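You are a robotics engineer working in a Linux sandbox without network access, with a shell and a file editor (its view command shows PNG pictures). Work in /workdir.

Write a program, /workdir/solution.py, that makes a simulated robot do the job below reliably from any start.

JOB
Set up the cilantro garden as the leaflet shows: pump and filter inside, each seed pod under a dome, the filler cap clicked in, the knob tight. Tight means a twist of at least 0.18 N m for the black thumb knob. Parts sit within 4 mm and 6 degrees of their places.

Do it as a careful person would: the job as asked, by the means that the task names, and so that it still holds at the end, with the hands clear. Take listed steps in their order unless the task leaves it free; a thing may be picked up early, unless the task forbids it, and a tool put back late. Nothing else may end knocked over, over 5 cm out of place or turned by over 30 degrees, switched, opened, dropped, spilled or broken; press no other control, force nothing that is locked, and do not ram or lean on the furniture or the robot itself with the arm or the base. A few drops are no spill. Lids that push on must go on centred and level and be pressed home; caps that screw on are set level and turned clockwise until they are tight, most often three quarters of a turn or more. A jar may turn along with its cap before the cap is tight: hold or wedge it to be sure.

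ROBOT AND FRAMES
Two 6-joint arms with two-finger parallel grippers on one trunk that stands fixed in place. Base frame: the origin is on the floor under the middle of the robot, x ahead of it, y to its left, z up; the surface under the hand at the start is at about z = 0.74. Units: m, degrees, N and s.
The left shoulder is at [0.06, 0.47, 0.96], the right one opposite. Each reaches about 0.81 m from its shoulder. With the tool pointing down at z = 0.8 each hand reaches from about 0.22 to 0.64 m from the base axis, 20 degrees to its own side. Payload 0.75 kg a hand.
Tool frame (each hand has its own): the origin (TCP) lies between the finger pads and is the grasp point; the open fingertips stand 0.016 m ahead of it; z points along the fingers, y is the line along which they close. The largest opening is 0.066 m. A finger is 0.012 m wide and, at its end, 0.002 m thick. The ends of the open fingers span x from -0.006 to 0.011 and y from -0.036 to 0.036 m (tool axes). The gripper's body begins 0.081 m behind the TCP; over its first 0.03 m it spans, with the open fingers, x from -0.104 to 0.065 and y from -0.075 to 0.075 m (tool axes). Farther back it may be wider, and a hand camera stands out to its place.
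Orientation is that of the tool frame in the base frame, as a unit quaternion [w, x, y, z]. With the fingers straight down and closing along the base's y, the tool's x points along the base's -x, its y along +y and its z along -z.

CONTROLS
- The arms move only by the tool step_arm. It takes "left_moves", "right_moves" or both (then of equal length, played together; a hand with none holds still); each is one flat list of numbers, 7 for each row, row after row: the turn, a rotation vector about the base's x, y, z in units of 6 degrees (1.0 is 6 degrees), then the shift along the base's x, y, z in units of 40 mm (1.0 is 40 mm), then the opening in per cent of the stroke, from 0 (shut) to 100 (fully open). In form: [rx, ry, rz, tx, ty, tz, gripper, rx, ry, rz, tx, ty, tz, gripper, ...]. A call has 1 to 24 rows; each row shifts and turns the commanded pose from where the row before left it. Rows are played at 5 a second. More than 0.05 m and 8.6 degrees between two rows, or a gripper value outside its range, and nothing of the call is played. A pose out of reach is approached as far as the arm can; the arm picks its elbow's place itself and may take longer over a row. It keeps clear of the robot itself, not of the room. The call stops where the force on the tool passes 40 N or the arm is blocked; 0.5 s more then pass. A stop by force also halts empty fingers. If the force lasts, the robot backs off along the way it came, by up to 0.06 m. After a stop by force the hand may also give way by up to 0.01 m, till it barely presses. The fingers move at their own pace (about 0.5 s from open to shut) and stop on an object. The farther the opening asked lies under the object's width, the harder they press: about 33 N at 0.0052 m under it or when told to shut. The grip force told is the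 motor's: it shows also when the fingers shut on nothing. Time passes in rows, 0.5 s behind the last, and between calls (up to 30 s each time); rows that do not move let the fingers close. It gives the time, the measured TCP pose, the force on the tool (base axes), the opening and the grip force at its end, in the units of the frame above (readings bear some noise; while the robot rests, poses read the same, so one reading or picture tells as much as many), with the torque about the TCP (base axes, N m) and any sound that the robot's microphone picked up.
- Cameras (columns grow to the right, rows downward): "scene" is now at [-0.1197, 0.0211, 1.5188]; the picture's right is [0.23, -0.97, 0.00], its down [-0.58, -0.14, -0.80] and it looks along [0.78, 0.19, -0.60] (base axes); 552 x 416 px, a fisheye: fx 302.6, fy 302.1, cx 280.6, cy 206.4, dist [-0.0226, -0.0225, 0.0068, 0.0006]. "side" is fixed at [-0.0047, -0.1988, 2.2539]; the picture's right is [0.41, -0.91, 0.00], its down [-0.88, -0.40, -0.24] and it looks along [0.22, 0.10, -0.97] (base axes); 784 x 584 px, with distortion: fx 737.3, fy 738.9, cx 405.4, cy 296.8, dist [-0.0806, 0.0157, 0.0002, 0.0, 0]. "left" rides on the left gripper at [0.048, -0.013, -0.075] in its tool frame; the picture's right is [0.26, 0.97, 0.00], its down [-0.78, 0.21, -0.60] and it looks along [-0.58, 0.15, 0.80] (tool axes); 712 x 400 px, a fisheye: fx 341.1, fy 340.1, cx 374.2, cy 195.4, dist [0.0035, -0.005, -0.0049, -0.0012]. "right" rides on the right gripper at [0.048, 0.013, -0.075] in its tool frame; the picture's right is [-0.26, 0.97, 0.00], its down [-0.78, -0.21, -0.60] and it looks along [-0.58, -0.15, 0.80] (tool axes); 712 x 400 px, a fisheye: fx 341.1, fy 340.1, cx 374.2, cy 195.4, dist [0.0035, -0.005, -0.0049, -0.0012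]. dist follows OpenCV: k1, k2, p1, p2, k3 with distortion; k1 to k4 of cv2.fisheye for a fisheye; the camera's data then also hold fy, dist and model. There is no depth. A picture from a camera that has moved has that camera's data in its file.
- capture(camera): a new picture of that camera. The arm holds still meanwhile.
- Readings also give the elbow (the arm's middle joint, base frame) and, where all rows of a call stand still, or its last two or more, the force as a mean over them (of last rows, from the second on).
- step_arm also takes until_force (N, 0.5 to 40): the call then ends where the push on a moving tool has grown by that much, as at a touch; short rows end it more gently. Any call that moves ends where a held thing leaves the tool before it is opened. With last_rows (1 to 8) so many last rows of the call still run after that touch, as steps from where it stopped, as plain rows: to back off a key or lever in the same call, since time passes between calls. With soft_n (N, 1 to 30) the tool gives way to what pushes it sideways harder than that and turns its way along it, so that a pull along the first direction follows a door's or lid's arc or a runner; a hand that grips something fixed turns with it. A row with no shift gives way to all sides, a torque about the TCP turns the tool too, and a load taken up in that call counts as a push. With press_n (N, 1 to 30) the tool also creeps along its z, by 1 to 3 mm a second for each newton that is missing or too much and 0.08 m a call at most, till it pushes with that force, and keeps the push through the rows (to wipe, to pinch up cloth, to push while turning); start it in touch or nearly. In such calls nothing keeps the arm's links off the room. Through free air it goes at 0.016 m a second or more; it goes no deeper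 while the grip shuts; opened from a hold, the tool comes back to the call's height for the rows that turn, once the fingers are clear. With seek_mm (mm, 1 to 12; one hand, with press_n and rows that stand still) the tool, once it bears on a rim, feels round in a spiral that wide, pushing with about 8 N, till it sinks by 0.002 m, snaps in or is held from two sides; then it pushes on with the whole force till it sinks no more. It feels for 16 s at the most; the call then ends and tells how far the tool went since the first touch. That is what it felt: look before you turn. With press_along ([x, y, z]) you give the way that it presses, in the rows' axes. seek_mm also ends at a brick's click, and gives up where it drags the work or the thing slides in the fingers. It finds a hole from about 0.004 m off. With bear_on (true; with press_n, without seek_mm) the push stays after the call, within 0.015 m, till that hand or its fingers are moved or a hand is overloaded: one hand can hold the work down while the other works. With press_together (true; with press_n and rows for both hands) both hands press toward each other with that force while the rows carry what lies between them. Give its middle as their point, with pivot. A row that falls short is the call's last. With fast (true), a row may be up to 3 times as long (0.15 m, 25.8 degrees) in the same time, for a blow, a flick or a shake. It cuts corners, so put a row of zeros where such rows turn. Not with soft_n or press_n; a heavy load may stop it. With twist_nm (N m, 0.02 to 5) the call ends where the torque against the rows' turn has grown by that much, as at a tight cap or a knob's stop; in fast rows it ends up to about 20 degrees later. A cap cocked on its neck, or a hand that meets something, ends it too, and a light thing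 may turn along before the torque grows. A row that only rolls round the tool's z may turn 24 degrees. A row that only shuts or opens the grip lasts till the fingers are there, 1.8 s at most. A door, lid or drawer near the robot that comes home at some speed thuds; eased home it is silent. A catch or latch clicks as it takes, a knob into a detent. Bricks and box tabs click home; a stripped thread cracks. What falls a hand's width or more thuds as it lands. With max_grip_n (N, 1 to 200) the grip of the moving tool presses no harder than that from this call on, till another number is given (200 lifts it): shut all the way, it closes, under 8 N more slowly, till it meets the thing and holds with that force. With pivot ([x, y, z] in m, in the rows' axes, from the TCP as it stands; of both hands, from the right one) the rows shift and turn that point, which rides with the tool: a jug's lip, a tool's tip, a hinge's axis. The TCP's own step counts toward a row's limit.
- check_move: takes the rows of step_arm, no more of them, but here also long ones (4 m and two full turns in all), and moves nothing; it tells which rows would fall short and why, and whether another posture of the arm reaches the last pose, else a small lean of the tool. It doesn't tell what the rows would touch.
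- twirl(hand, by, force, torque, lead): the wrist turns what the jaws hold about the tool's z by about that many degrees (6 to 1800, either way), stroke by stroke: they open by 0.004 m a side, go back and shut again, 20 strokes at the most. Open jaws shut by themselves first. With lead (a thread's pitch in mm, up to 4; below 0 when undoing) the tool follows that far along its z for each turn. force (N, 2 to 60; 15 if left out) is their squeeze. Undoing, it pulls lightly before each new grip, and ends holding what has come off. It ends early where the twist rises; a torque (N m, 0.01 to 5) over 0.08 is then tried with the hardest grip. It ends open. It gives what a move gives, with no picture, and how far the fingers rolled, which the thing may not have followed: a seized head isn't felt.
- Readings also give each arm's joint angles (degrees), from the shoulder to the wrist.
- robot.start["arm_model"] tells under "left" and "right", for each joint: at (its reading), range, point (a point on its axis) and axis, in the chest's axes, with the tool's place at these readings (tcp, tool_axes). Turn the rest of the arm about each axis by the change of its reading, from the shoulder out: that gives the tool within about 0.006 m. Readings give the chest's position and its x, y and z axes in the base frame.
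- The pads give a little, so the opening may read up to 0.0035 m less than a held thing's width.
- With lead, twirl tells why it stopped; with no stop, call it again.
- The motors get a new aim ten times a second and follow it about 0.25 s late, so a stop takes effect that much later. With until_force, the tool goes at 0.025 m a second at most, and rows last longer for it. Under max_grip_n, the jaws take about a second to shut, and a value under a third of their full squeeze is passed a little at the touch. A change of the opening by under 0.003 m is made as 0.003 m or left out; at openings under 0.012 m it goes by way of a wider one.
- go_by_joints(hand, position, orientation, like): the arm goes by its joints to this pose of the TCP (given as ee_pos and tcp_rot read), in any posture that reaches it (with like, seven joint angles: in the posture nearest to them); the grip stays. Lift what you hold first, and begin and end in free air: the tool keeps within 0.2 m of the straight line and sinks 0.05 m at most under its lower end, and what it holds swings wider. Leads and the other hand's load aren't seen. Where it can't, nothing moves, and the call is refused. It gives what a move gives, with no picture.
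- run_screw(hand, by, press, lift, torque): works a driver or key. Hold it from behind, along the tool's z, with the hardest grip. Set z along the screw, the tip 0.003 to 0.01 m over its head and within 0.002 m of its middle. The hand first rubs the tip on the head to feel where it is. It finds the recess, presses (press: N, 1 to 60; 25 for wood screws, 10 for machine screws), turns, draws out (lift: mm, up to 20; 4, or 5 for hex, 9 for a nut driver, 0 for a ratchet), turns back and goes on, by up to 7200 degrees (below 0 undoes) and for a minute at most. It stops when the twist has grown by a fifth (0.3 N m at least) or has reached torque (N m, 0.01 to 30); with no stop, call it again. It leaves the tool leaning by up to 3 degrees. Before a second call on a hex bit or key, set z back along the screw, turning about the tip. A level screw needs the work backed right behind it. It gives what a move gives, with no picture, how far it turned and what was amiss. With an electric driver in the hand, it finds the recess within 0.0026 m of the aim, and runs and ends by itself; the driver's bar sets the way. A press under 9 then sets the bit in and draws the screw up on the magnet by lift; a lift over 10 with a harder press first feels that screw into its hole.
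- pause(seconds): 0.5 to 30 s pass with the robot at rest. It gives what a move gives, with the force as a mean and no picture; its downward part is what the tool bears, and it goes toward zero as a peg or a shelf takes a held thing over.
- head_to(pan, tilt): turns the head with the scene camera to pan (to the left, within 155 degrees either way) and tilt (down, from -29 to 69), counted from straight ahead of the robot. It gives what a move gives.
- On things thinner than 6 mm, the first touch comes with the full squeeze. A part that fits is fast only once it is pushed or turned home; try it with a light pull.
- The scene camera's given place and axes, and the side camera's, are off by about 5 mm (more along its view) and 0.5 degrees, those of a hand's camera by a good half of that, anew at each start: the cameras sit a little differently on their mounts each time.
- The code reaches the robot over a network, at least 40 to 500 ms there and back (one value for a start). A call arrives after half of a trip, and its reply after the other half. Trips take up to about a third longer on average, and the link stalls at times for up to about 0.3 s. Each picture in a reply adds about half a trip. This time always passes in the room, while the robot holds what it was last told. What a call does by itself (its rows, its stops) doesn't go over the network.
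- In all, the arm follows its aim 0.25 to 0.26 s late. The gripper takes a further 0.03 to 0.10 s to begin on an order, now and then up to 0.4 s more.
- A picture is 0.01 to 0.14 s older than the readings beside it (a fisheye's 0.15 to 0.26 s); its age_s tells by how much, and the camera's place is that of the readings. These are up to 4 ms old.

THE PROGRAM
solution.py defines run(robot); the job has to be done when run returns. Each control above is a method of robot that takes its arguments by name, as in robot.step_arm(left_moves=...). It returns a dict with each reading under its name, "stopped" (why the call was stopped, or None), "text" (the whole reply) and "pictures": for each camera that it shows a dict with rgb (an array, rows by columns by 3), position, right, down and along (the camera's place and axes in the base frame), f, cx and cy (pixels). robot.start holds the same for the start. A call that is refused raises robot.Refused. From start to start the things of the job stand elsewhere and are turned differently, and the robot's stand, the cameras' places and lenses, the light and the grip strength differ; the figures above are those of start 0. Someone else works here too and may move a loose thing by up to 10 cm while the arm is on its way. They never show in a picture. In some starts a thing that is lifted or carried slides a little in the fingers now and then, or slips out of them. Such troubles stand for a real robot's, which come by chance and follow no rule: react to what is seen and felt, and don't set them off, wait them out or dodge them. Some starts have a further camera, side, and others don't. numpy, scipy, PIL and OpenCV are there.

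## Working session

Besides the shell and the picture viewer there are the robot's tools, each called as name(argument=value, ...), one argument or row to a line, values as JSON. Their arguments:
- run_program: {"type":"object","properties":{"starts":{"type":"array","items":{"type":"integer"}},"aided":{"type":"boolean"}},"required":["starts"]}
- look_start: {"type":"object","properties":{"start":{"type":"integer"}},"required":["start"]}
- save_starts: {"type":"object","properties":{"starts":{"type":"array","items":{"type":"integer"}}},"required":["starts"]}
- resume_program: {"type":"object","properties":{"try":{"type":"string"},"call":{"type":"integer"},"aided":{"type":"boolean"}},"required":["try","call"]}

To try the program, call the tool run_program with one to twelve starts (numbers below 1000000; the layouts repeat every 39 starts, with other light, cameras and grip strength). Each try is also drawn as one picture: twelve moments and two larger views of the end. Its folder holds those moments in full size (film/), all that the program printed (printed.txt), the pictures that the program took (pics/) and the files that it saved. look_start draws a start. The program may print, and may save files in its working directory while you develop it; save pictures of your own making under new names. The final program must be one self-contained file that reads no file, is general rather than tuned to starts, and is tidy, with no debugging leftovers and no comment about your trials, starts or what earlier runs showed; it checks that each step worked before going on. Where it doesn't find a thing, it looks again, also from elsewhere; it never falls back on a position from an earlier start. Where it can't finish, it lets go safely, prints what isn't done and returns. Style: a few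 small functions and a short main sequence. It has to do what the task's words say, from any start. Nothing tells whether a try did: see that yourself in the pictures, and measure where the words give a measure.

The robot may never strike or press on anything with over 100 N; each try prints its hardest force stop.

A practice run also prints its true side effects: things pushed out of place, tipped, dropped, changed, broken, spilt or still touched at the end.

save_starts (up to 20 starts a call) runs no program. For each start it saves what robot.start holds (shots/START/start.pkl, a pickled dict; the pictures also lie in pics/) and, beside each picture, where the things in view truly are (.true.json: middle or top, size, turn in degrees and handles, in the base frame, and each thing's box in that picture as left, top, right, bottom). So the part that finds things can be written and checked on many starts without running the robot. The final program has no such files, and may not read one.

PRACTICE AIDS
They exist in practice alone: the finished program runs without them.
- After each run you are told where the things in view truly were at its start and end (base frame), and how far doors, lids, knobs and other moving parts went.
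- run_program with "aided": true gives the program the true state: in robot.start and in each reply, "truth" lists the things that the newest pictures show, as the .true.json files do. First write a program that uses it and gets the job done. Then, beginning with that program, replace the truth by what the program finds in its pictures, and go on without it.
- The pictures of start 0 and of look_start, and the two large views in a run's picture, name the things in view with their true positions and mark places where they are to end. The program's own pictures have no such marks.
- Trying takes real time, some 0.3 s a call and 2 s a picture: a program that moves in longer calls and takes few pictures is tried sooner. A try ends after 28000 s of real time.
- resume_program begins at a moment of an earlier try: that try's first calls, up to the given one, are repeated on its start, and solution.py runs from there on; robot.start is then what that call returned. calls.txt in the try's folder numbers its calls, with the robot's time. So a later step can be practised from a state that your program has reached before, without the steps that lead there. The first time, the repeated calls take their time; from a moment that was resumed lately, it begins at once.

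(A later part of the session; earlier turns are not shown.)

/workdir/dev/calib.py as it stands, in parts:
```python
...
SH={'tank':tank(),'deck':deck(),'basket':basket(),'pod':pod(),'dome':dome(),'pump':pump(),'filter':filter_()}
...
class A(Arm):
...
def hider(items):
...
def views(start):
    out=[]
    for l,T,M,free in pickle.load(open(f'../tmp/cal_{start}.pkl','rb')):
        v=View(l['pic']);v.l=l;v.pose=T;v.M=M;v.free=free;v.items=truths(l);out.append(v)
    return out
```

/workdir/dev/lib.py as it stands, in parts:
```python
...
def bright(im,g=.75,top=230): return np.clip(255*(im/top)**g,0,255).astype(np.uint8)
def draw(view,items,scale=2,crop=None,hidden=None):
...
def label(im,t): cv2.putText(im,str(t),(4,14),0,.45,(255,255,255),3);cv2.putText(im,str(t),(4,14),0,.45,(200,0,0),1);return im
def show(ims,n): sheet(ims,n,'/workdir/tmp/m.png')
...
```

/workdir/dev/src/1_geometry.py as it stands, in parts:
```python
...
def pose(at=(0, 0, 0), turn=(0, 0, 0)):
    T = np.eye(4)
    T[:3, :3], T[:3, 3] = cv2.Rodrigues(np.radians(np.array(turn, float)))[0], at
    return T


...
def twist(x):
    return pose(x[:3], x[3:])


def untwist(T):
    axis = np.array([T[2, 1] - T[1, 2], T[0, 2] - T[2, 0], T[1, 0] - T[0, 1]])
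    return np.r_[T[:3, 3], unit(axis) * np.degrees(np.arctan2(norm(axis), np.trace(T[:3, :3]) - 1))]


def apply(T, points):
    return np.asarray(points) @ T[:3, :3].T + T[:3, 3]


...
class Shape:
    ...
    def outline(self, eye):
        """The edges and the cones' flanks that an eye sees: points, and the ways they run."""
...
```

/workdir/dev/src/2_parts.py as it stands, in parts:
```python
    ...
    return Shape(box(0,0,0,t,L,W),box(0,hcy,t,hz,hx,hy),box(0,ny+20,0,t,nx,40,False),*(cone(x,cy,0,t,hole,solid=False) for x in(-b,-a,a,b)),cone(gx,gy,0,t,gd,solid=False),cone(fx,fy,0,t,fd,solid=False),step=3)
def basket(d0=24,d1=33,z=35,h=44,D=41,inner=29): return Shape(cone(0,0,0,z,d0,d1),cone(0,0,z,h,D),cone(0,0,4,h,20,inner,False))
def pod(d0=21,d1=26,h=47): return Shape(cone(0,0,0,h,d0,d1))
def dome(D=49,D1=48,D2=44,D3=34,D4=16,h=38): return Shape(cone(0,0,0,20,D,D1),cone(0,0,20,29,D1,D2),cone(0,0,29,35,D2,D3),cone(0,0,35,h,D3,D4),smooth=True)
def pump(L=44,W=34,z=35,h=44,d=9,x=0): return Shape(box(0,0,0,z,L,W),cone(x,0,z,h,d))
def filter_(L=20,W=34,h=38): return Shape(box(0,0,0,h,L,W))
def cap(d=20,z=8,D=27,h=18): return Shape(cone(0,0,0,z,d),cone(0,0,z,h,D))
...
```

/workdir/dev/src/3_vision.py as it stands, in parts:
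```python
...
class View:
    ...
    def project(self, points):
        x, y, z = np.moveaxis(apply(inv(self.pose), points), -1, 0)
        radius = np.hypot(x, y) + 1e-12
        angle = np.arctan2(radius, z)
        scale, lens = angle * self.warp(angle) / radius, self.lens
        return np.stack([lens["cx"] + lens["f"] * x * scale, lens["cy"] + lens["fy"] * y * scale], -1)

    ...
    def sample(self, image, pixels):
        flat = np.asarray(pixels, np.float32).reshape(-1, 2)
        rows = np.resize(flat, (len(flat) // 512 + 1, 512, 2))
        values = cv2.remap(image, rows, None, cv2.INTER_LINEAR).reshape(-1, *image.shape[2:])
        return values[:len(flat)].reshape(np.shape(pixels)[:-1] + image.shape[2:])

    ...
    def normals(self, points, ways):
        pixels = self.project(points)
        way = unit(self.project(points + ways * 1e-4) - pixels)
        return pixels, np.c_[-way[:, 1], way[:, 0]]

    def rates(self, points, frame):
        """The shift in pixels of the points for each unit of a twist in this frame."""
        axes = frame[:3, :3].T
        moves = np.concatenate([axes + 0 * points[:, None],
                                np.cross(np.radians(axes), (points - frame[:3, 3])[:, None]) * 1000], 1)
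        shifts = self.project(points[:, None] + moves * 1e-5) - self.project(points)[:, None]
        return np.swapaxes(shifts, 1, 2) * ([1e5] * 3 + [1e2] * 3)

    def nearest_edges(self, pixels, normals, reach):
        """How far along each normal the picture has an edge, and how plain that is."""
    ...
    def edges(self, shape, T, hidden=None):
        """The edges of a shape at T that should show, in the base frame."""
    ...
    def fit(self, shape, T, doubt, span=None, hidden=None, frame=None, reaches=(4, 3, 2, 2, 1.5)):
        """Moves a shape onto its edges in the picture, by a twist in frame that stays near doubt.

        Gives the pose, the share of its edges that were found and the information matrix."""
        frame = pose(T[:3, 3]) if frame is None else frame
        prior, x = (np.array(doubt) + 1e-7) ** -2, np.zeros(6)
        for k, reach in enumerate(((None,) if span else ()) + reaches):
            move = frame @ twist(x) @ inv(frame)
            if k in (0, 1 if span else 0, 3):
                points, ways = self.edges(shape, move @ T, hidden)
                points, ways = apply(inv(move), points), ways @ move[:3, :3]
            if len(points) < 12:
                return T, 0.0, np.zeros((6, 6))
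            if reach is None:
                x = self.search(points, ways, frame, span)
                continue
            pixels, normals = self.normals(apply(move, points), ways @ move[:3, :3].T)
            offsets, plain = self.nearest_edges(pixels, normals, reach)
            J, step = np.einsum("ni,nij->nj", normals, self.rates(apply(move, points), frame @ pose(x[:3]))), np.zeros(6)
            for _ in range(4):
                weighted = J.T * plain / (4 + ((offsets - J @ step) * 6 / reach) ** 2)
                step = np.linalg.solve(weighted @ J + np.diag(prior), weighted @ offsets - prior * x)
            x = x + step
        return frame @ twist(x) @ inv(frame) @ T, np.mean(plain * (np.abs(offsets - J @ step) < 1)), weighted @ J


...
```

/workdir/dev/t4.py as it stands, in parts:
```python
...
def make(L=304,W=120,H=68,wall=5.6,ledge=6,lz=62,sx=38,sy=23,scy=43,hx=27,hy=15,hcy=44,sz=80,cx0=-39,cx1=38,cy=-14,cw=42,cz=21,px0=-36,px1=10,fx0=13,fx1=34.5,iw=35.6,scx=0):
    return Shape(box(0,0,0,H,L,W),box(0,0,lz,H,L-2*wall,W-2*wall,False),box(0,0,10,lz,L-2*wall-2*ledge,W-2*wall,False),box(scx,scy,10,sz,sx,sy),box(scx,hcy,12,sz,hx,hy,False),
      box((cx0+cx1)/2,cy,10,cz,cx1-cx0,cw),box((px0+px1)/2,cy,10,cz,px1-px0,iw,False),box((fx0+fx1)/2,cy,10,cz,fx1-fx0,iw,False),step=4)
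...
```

View /workdir/tmp/m.png

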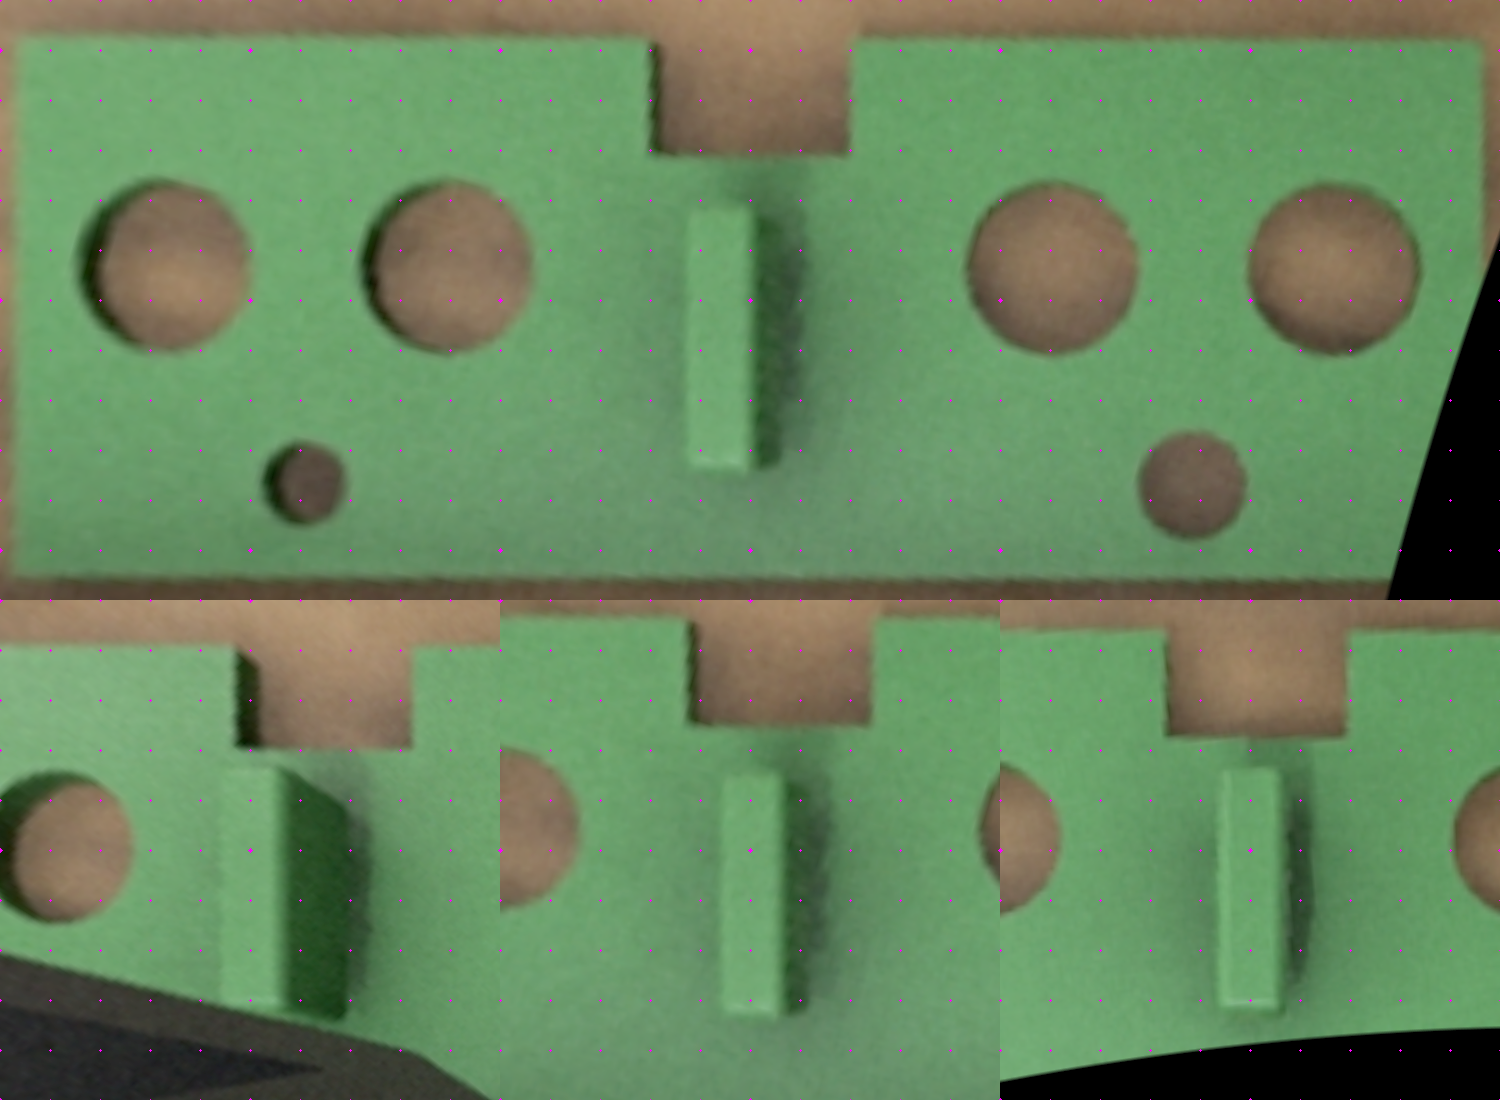

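```bash
cd /workdir/dev; sed -i 's/^def deck(.*/def deck(L=291,W=107,t=6,hx=12,hy=48,hcy=-8,hz=30,nx=39.5,ny=29.5,a=60,b=116,hole=34,cy=7,gx=-88,gy=-36,gd=16,fx=88,fy=-36,fd=21):/' src/2_parts.py; sed -i 's/^DOUBT = .*/DOUBT = np.array([0.8] * 3 + [2.0] * 3 + [0.001] * 3 + [0.3] * 3 + [0.002] * 3)/' src/4_arm.py
cat > dimfit.py <<'E'
from calib import *
def dimfit(make,items,doubt,prior=2.,fixed=(),reaches=(3,2.5,2,1.5,1.5),**d0):
    """items: [view,T0,hidden]; per-view poses stay near T0."""
    d0={**{k:p.default for k,p in inspect.signature(make).parameters.items()},**d0}
    keys=[k for k in d0 if k not in fixed];d=dict(d0);pr=(np.array(doubt)+1e-7)**-2;out=[]
    for reach in reaches:
        sh=make(**d);shs=[make(**{**d,k:d[k]+.02}) for k in keys];H=np.eye(len(keys))/prior**2;g=np.array([(d0[k]-d[k])/prior**2 for k in keys]);sc=[];out=[]
        for v,T0,h in items:
            fr=pose(apply(T0,sh.middle));T,s,_=v.fit(sh,T0,doubt,None,h,fr,reaches=(4,3,reach,reach))
            if s<.3:continue
            P,D=v.edges(sh,T,h);uv,n=v.normals(P,D);off,w=v.nearest_edges(uv,n,reach);sc.append(s);w=w/(4+(off*6/reach)**2);out.append((v,T,h,s))
            J=np.einsum('ni,nij->nj',n,v.rates(P,fr));K=[];x=untwist(inv(fr)@T@inv(T0)@fr)
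            for s2 in shs:
                Q,E=s2.outline(apply(inv(T),v.pose[:3,3]));Q=apply(T,Q);E=E@T[:3,:3].T
                i=np.argmin((P*P).sum(1)[:,None]+(Q*Q).sum(1)-2*P@Q.T+1e-5*(1-np.abs(D@E.T)),1)
                dd=Q[i]-P;dd-=D*(dd*D).sum(1,keepdims=True);dd[norm(dd,axis=1)>.6e-4]=0
                K.append(((v.project(P+dd)-uv)*n).sum(1)/.02)
            K=np.array(K).T;A=inv(J.T@(J*w[:,None])+np.diag(pr));B=K.T@(J*w[:,None])
            H+=K.T@(K*w[:,None])-B@A@B.T;g+=K.T@(w*off)-B@A@(J.T@(w*off)-pr*x)
        for k,e in zip(keys,np.linalg.solve(H,g)):d[k]+=float(np.clip(e,-2,2))
    print(make.__name__,len(sc),np.round(np.median(sc),2),' '.join('%s=%.1f(%.2f)'%(k,d[k],e) for k,e in zip(keys,np.sqrt(np.diag(inv(H))))))
    return make(**d),out
def known(V,name,far,most=40):
    it=[]
    for v in V:
        for n,T in v.items:
            if n==name and norm(T[:3,3]-v.pose[:3,3])<far:
                h=hider([(SH[m],U) for m,U in v.items if U is not T]);k=len(v.edges(SH[n],T,h)[0])/len(SH[n].outline(apply(inv(T),v.pose[:3,3]))[0])
                if k>(.4 if n in('tank','deck') else .9): it.append((norm(T[:3,3]-v.pose[:3,3]),[v,T,h]))
    return [i for _,i in sorted(it,key=lambda x:x[0])[:most]]
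E
cat > /tmp/a.py <<'E'
import sys; sys.path.insert(0,'/workdir/dev')
from dimfit import *
V=sum([views(s) for s in(0,9,4,5,2,47)],[]);ims=[]
db=[.001]*3+[.3]*3
s,o=dimfit(deck,known(V,'deck',.4,30),db,fixed=('L',))
for mk,n,fx in((basket,'basket',()),(pod,'pod',()),(dome,'dome',()),(pump,'pump',()),(filter_,'filter',())):
    s,o=dimfit(mk,known(V,n,.33,30),db,fixed=fx)
    ims+=[label(draw(v,[(s,T)],3,(310,280),h)[::-1,::-1].copy(),'%.2f'%sc) for v,T,h,sc in o[:5]]
show(ims,5)
E
. ~/.env; time python /tmp/a.py
```

```text
deck 30 0.9 W=106.9(0.11) t=7.6(0.11) hx=11.8(0.21) hy=48.4(0.34) hcy=-7.2(0.18) hz=28.9(0.24) nx=40.0(0.19) ny=30.0(0.11) a=60.0(0.07) b=116.1(0.08) hole=34.5(0.07) cy=8.0(0.06) gx=-88.0(0.18) gy=-35.0(0.18) gd=16.5(0.23) fx=88.1(0.18) fy=-35.0(0.17) fd=21.6(0.23)
basket 19 0.87 d0=24.9(0.29) d1=33.6(0.54) z=34.4(0.28) h=43.3(0.22) D=40.9(0.11) inner=27.8(0.14)
pod 20 0.82 d0=20.6(0.20) d1=26.6(0.12) h=46.5(0.25)
dome 17 0.65 D=46.4(0.27) D1=47.4(0.22) D2=43.9(0.28) D3=32.7(0.47) D4=16.0(2.00) h=38.0(2.00)
pump 9 0.86 L=44.0(0.16) W=34.1(0.17) z=32.1(0.22) h=42.4(0.30) d=8.7(0.25) x=0.0(0.18)
filter_ 6 0.86 L=20.0(0.19) W=33.9(0.21) h=36.3(0.39)
real	0m30.700s
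user	0m29.321s
sys	0m1.385s
```

View /workdir/tmp/m.png

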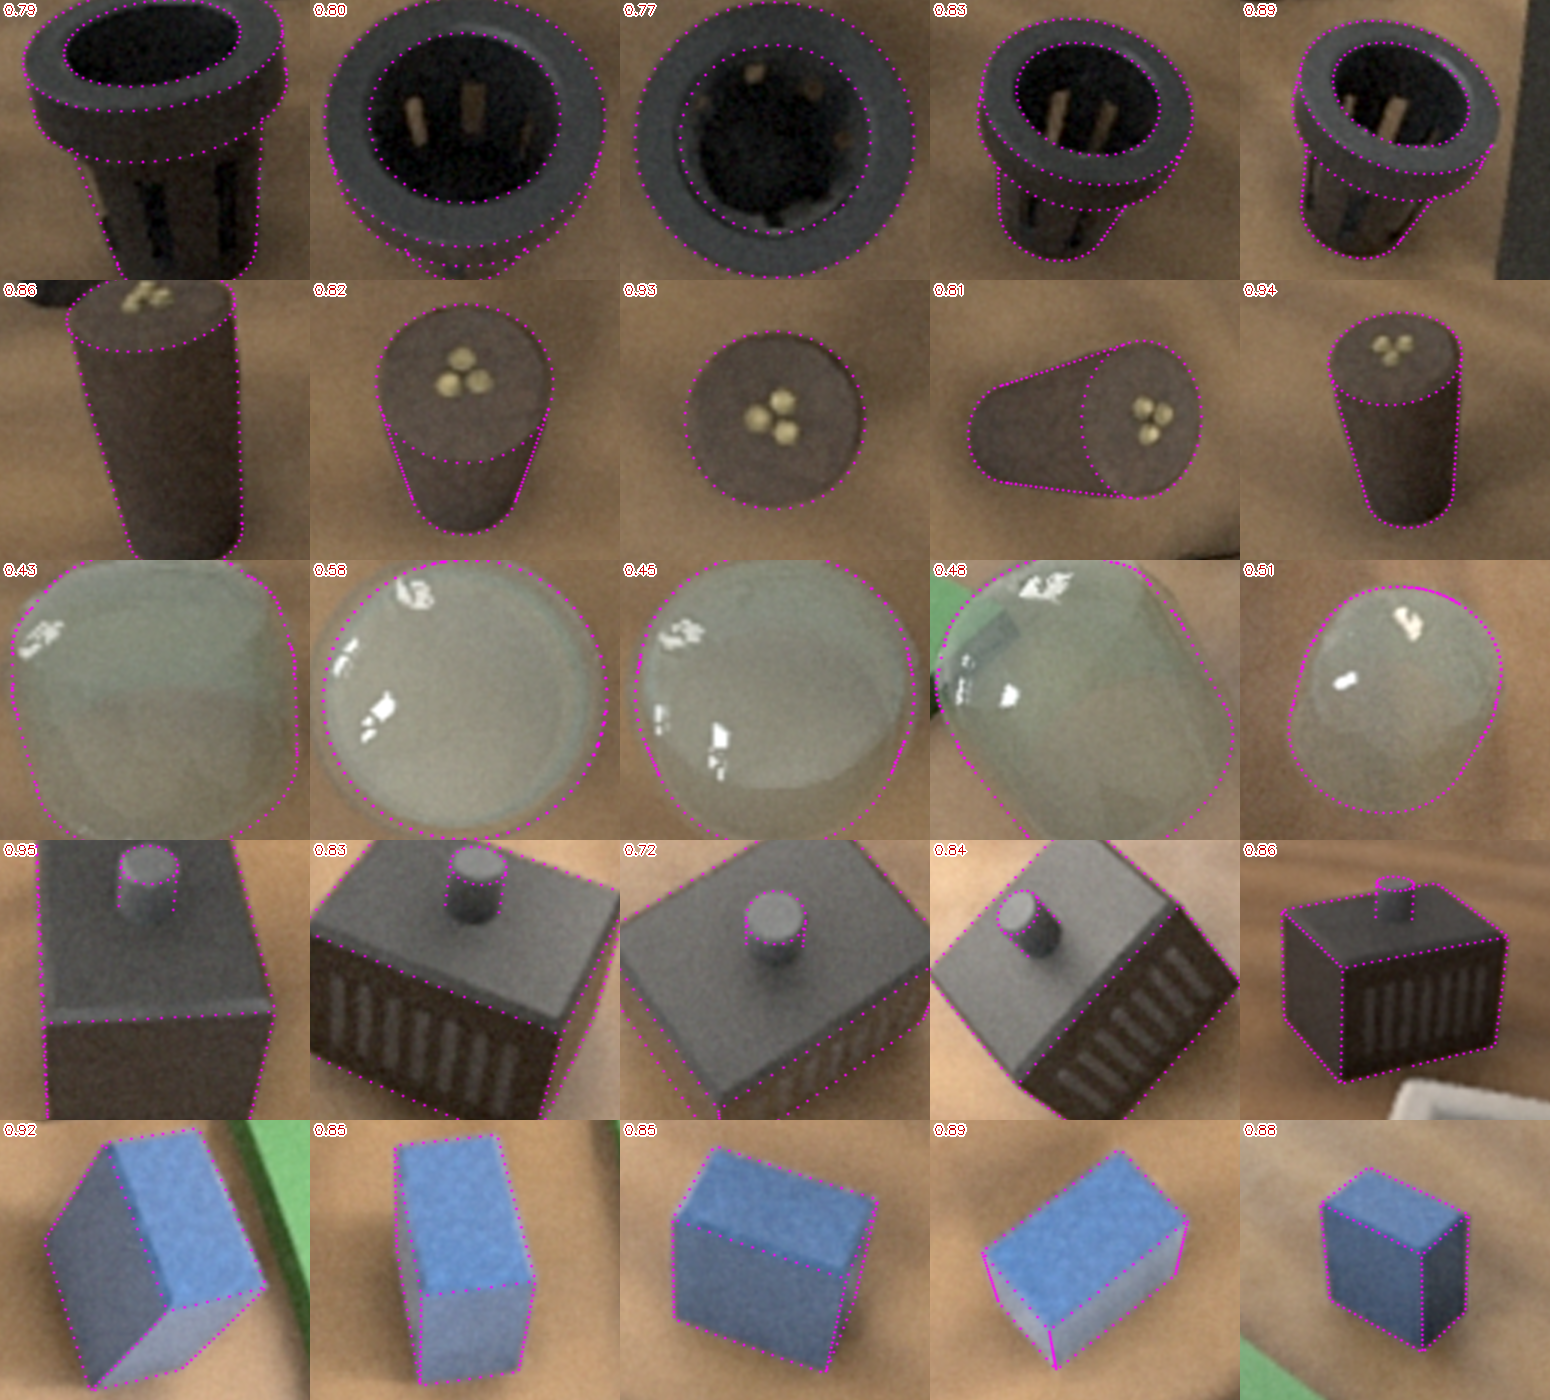

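```bash
cd /workdir/dev; sed -i 's/^def deck(.*/def deck(L=291,W=107,t=7.7,hx=12,hy=48,hcy=-7.5,hz=29.3,nx=40,ny=30,a=60,b=116,hole=34.6,cy=8,gx=-88,gy=-35,gd=16.5,fx=88,fy=-35,fd=21.6):/; s/d0=24,d1=33,z=35,h=44,D=41,inner=29/d0=25,d1=33.4,z=35,h=43.8,D=41,inner=27.8/; s/d0=21,d1=26,h=47/d0=20.6,d1=26.5,h=46.5/; s/z=35,h=44,d=9,x=0/z=33,h=43.5,d=9,x=0/; s/L=20,W=34,h=38/L=20,W=34,h=37.3/' src/2_parts.py; . ~/.env; (python calib.py 0 & python calib.py 1; wait) | cut -c1-30 | tr '\n' ';'; tail -n +59 ../runs/006_start0/solution.py | head -30
```

```text
007 9 left 118 rms 0.53 [-0.6 ;007 9 right 83 rms 0.62 [ 0.3 ;012 2 left 38 rms 0.91 [-0.3 -;012 2 right 47 rms 0.72 [ 0.8 ;012 6 left 35 rms 0.9 [ 0.5 -0;012 6 right 49 rms 0.74 [ 0.2 ;012 47 left 44 rms 0.71 [-0.4 ;012 47 right 41 rms 1.05 [-0.2;006 0 left 119 rms 0.98 [-0.6 ;006 0 right 71 rms 0.76 [-0.1 ;010 4 left 40 rms 0.76 [-0.5  ;010 4 right 46 rms 0.68 [ 0.9 ;012 5 left 43 rms 0.93 [ 0.  -;012 5 right 49 rms 1.08 [ 1.2 ;012 7 left 30 rms 0.78 [ 1.  -;012 7 right 41 rms 0.92 [ 0.4 ;012 48 left 35 rms 0.54 [-0.5 ;012 48 right 47 rms 0.55 [ 0.2;def view(a,c,yaw,pitch,dist,tag,off=0.0):
    """camera sees c in the clear part of the picture"""
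    R=down(yaw,pitch);cp,ca=CAM[a.side]
    d=np.array([-.048,-cp[1],.091+off]);d/=np.linalg.norm(d)
    p=np.array(c)-R@(cp+d*dist)
    if ik(a.side,p,R) is None or p[2]<.80: print('skip',tag,p);return
    z=max(p[2],a.cp[2],.86)
    a.go([*a.cp[:2],z]);a.go([*p[:2],z],R);a.go(p,R);a.snap(tag)
def main(robot):
    a=Arm(robot,'left');b=Arm(robot,'right')
    for tag,c in (('basket',[.479,-.395,.762]),('pod',[.37,-.42,.764]),('dome',[.408,-.254,.76])):
        y=radial('right',c)
        view(b,c,y,0,.16,tag,.03);view(b,c,y,30,.16,tag);view(b,c,y+30,-20,.16,tag,.03)
    for c in ([.276,-.04,.75],[.276,.041,.75]):
        view(b,c,60,0,.2,'deck',.05);view(b,c,90,-15,.3,'deck',.1)
    b.go([.3,-.4,.95],down(10))
    for tag,c in (('pump',[.346,.507,.762]),('block',[.34,.395,.76]),('knob',[.236,.36,.75]),('gauge',[.223,.269,.78]),('filter',[.366,.145,.76]),('cap',[.45,.117,.75]),('post',[.45,.27,.75]),('lamp',[.62,.33,.76])):
        y=radial('left',c);D=.19 if tag=='gauge' else .16
        view(a,c,y,0,D,tag,.03);view(a,c,y,35,D,tag);view(a,c,y+60,15,D,tag);view(a,c,y-60,15,D,tag)
    t=robot.capture(camera='scene')['truth'][0];print(t)
    c=np.array(t['centre'])
    for y,pi,D in ((-40,20,.22),(-40,35,.2),(0,10,.3),(-80,20,.25),(-40,0,.3)):
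        view(a,c,y,pi,D,'tank',.08)
    a.go([.4,.2,.95],down(-40))
    for g in (100,80,60,40,20,0):
        a.grip=g;a.go(a.cp,hold=4);a.snap('grip')
```

```bash
cd /workdir/dev; cat > /tmp/a.py <<'E'
import sys; sys.path.insert(0,'/workdir/dev')
from dimfit import *
V=views(0);ims=[]
def shared(sh,T,VV,yaw,span):
    for it in range(3):
        X=[];fr=pose(apply(T,sh.middle))
        for v in VV:
            U,sc,H=v.fit(sh,T,[.006,.006,.001,.3,.3,yaw+.01],[span,span,0,0,0,yaw] if it<2 else None,hider([]),fr)
            if sc>.3:X.append(untwist(inv(fr)@U@inv(T)@fr))
        x=np.median(X,0)*[1,1,0,0,0,1];T=fr@twist(x)@inv(fr)@T
    print(untwist(T),len(X));return T
R={}
for mk,c,tags in((knob,[.236,.36],('knob','gauge','block')),(gauge,[.223,.269],('gauge','knob')),(cap,[.45,.117],('cap','filter')),(block,[.34,.395],('block','pump','knob'))):
    VV=[v for v in V if v.l['tag'] in tags];sh=mk();T=pose([*c,.74],[0,0,0]);yaw=45 if mk is block else 0
    VV.sort(key=lambda v:norm(v.pose[:3,3]-T[:3,3]))
    for k in range(2):
        T=shared(sh,T,VV,yaw if k==0 else yaw/10,.02 if k==0 else .004);sh,o=dimfit(mk,[[v,T,hider([])] for v in VV],[.0007]*3+[.3]*3,prior=6,reaches=(6,5,4,3,2,1.5))
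    ims+=([label(draw(v,[(sh,T)],3,(310,280),h)[::-1,::-1].copy(),'%.2f'%sc) for v,T,h,sc in o[:5]]+[np.zeros((9,9,3),np.uint8)]*5)[:5]
show(ims,5)
E
. ~/.env; time python /tmp/a.py
```

```text
[0.2414 0.3566 0.74   0.     0.     0.    ] 7
knob 7 0.83 d=21.5(1.67) z=4.7(0.63) D=30.0(0.21) h=14.8(0.54)
[0.2408 0.3566 0.74   0.     0.     0.    ] 7
knob 7 0.83 d=21.4(1.60) z=4.9(0.64) D=29.9(0.25) h=15.1(0.49)
[0.2246 0.2721 0.74   0.     0.     0.    ] 6
gauge 5 0.81 d=15.6(0.39) z=42.8(0.61) D=23.3(0.19) h=56.3(0.50)
[0.2254 0.2709 0.74   0.     0.     0.    ] 6
gauge 6 0.86 d=15.8(0.36) z=41.4(0.56) D=23.6(0.17) h=55.0(0.46)
[ 0.4609  0.1125  0.74    0.      0.     -0.    ] 6
cap 6 0.98 d=17.9(1.02) z=7.7(0.59) D=28.4(0.17) h=18.7(0.48)
[ 0.4612  0.1121  0.74    0.      0.     -0.    ] 6
cap 6 0.98 d=18.6(1.01) z=7.2(0.59) D=28.5(0.17) h=18.2(0.48)
[ 0.3478  0.3996  0.74    0.      0.     -0.0532] 7
block 8 0.59 L=41.4(0.35) W=44.3(0.20) h=22.6(0.31) d=17.1(0.35)
[ 0.345   0.4005  0.74    0.      0.     -0.0027] 8
block 8 0.83 L=43.7(0.19) W=43.8(0.18) h=23.7(0.26) d=17.9(0.18)
real	0m7.942s
user	0m7.414s
sys	0m0.552s
```

View /workdir/tmp/m.png

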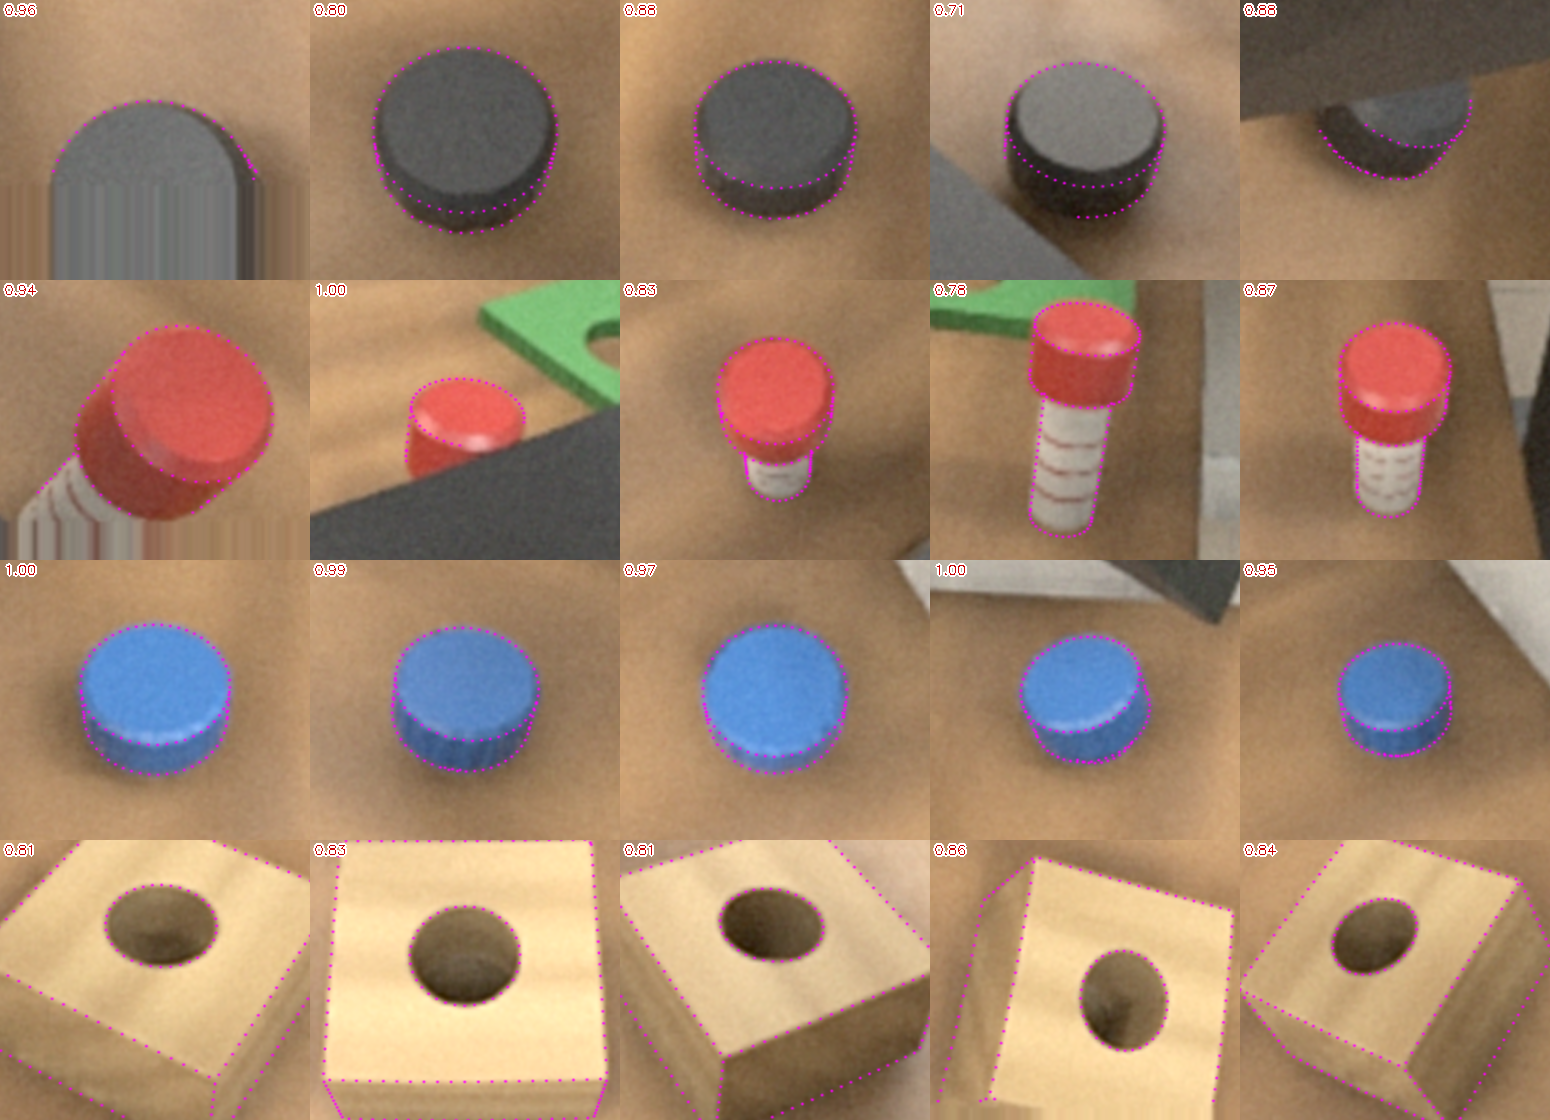

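```bash
cd /workdir/dev; cat > /tmp/a.py <<'E'
import sys; sys.path.insert(0,'/workdir/dev')
from dimfit import *
def rect(v,T,z,x0,x1,y0,y1,res=.25,tick=10):
    X,Y=np.meshgrid(np.arange(x0,x1,res),np.arange(y1,y0,-res));im=bright(v.sample(v.rgb,v.project(apply(T,np.stack([X/1e3,Y/1e3,0*X+z/1e3],-1)))),1.3,250)
    for x in range(x0,x1+1,tick):
        for y in range(y0,y1+1,tick):cv2.circle(im,(int((x-x0)/res),int((y1-y)/res)),1+(x%50==0 and y%50==0),(255,0,255),-1)
    return im
V=views(0);p=[v for v in V if v.l['tag']=='post'];l=[v for v in V if v.l['tag']=='lamp']
Tp=pose([.45,.27,.74],[0,0,-90]);Tl=pose([.62,.33,.74],[0,0,-100])
show([rect(p[1],Tp,14,-130,130,-50,50,.33),rect(p[2],Tp,14,-130,130,-50,50,.33),rect(l[0],Tl,14,-130,130,-40,60,.33),rect(l[1],Tl,14,-130,130,-40,60,.33)],2)
E
. ~/.env; time python /tmp/a.py
```

```text
real	0m1.133s
user	0m0.807s
sys	0m0.324s
```

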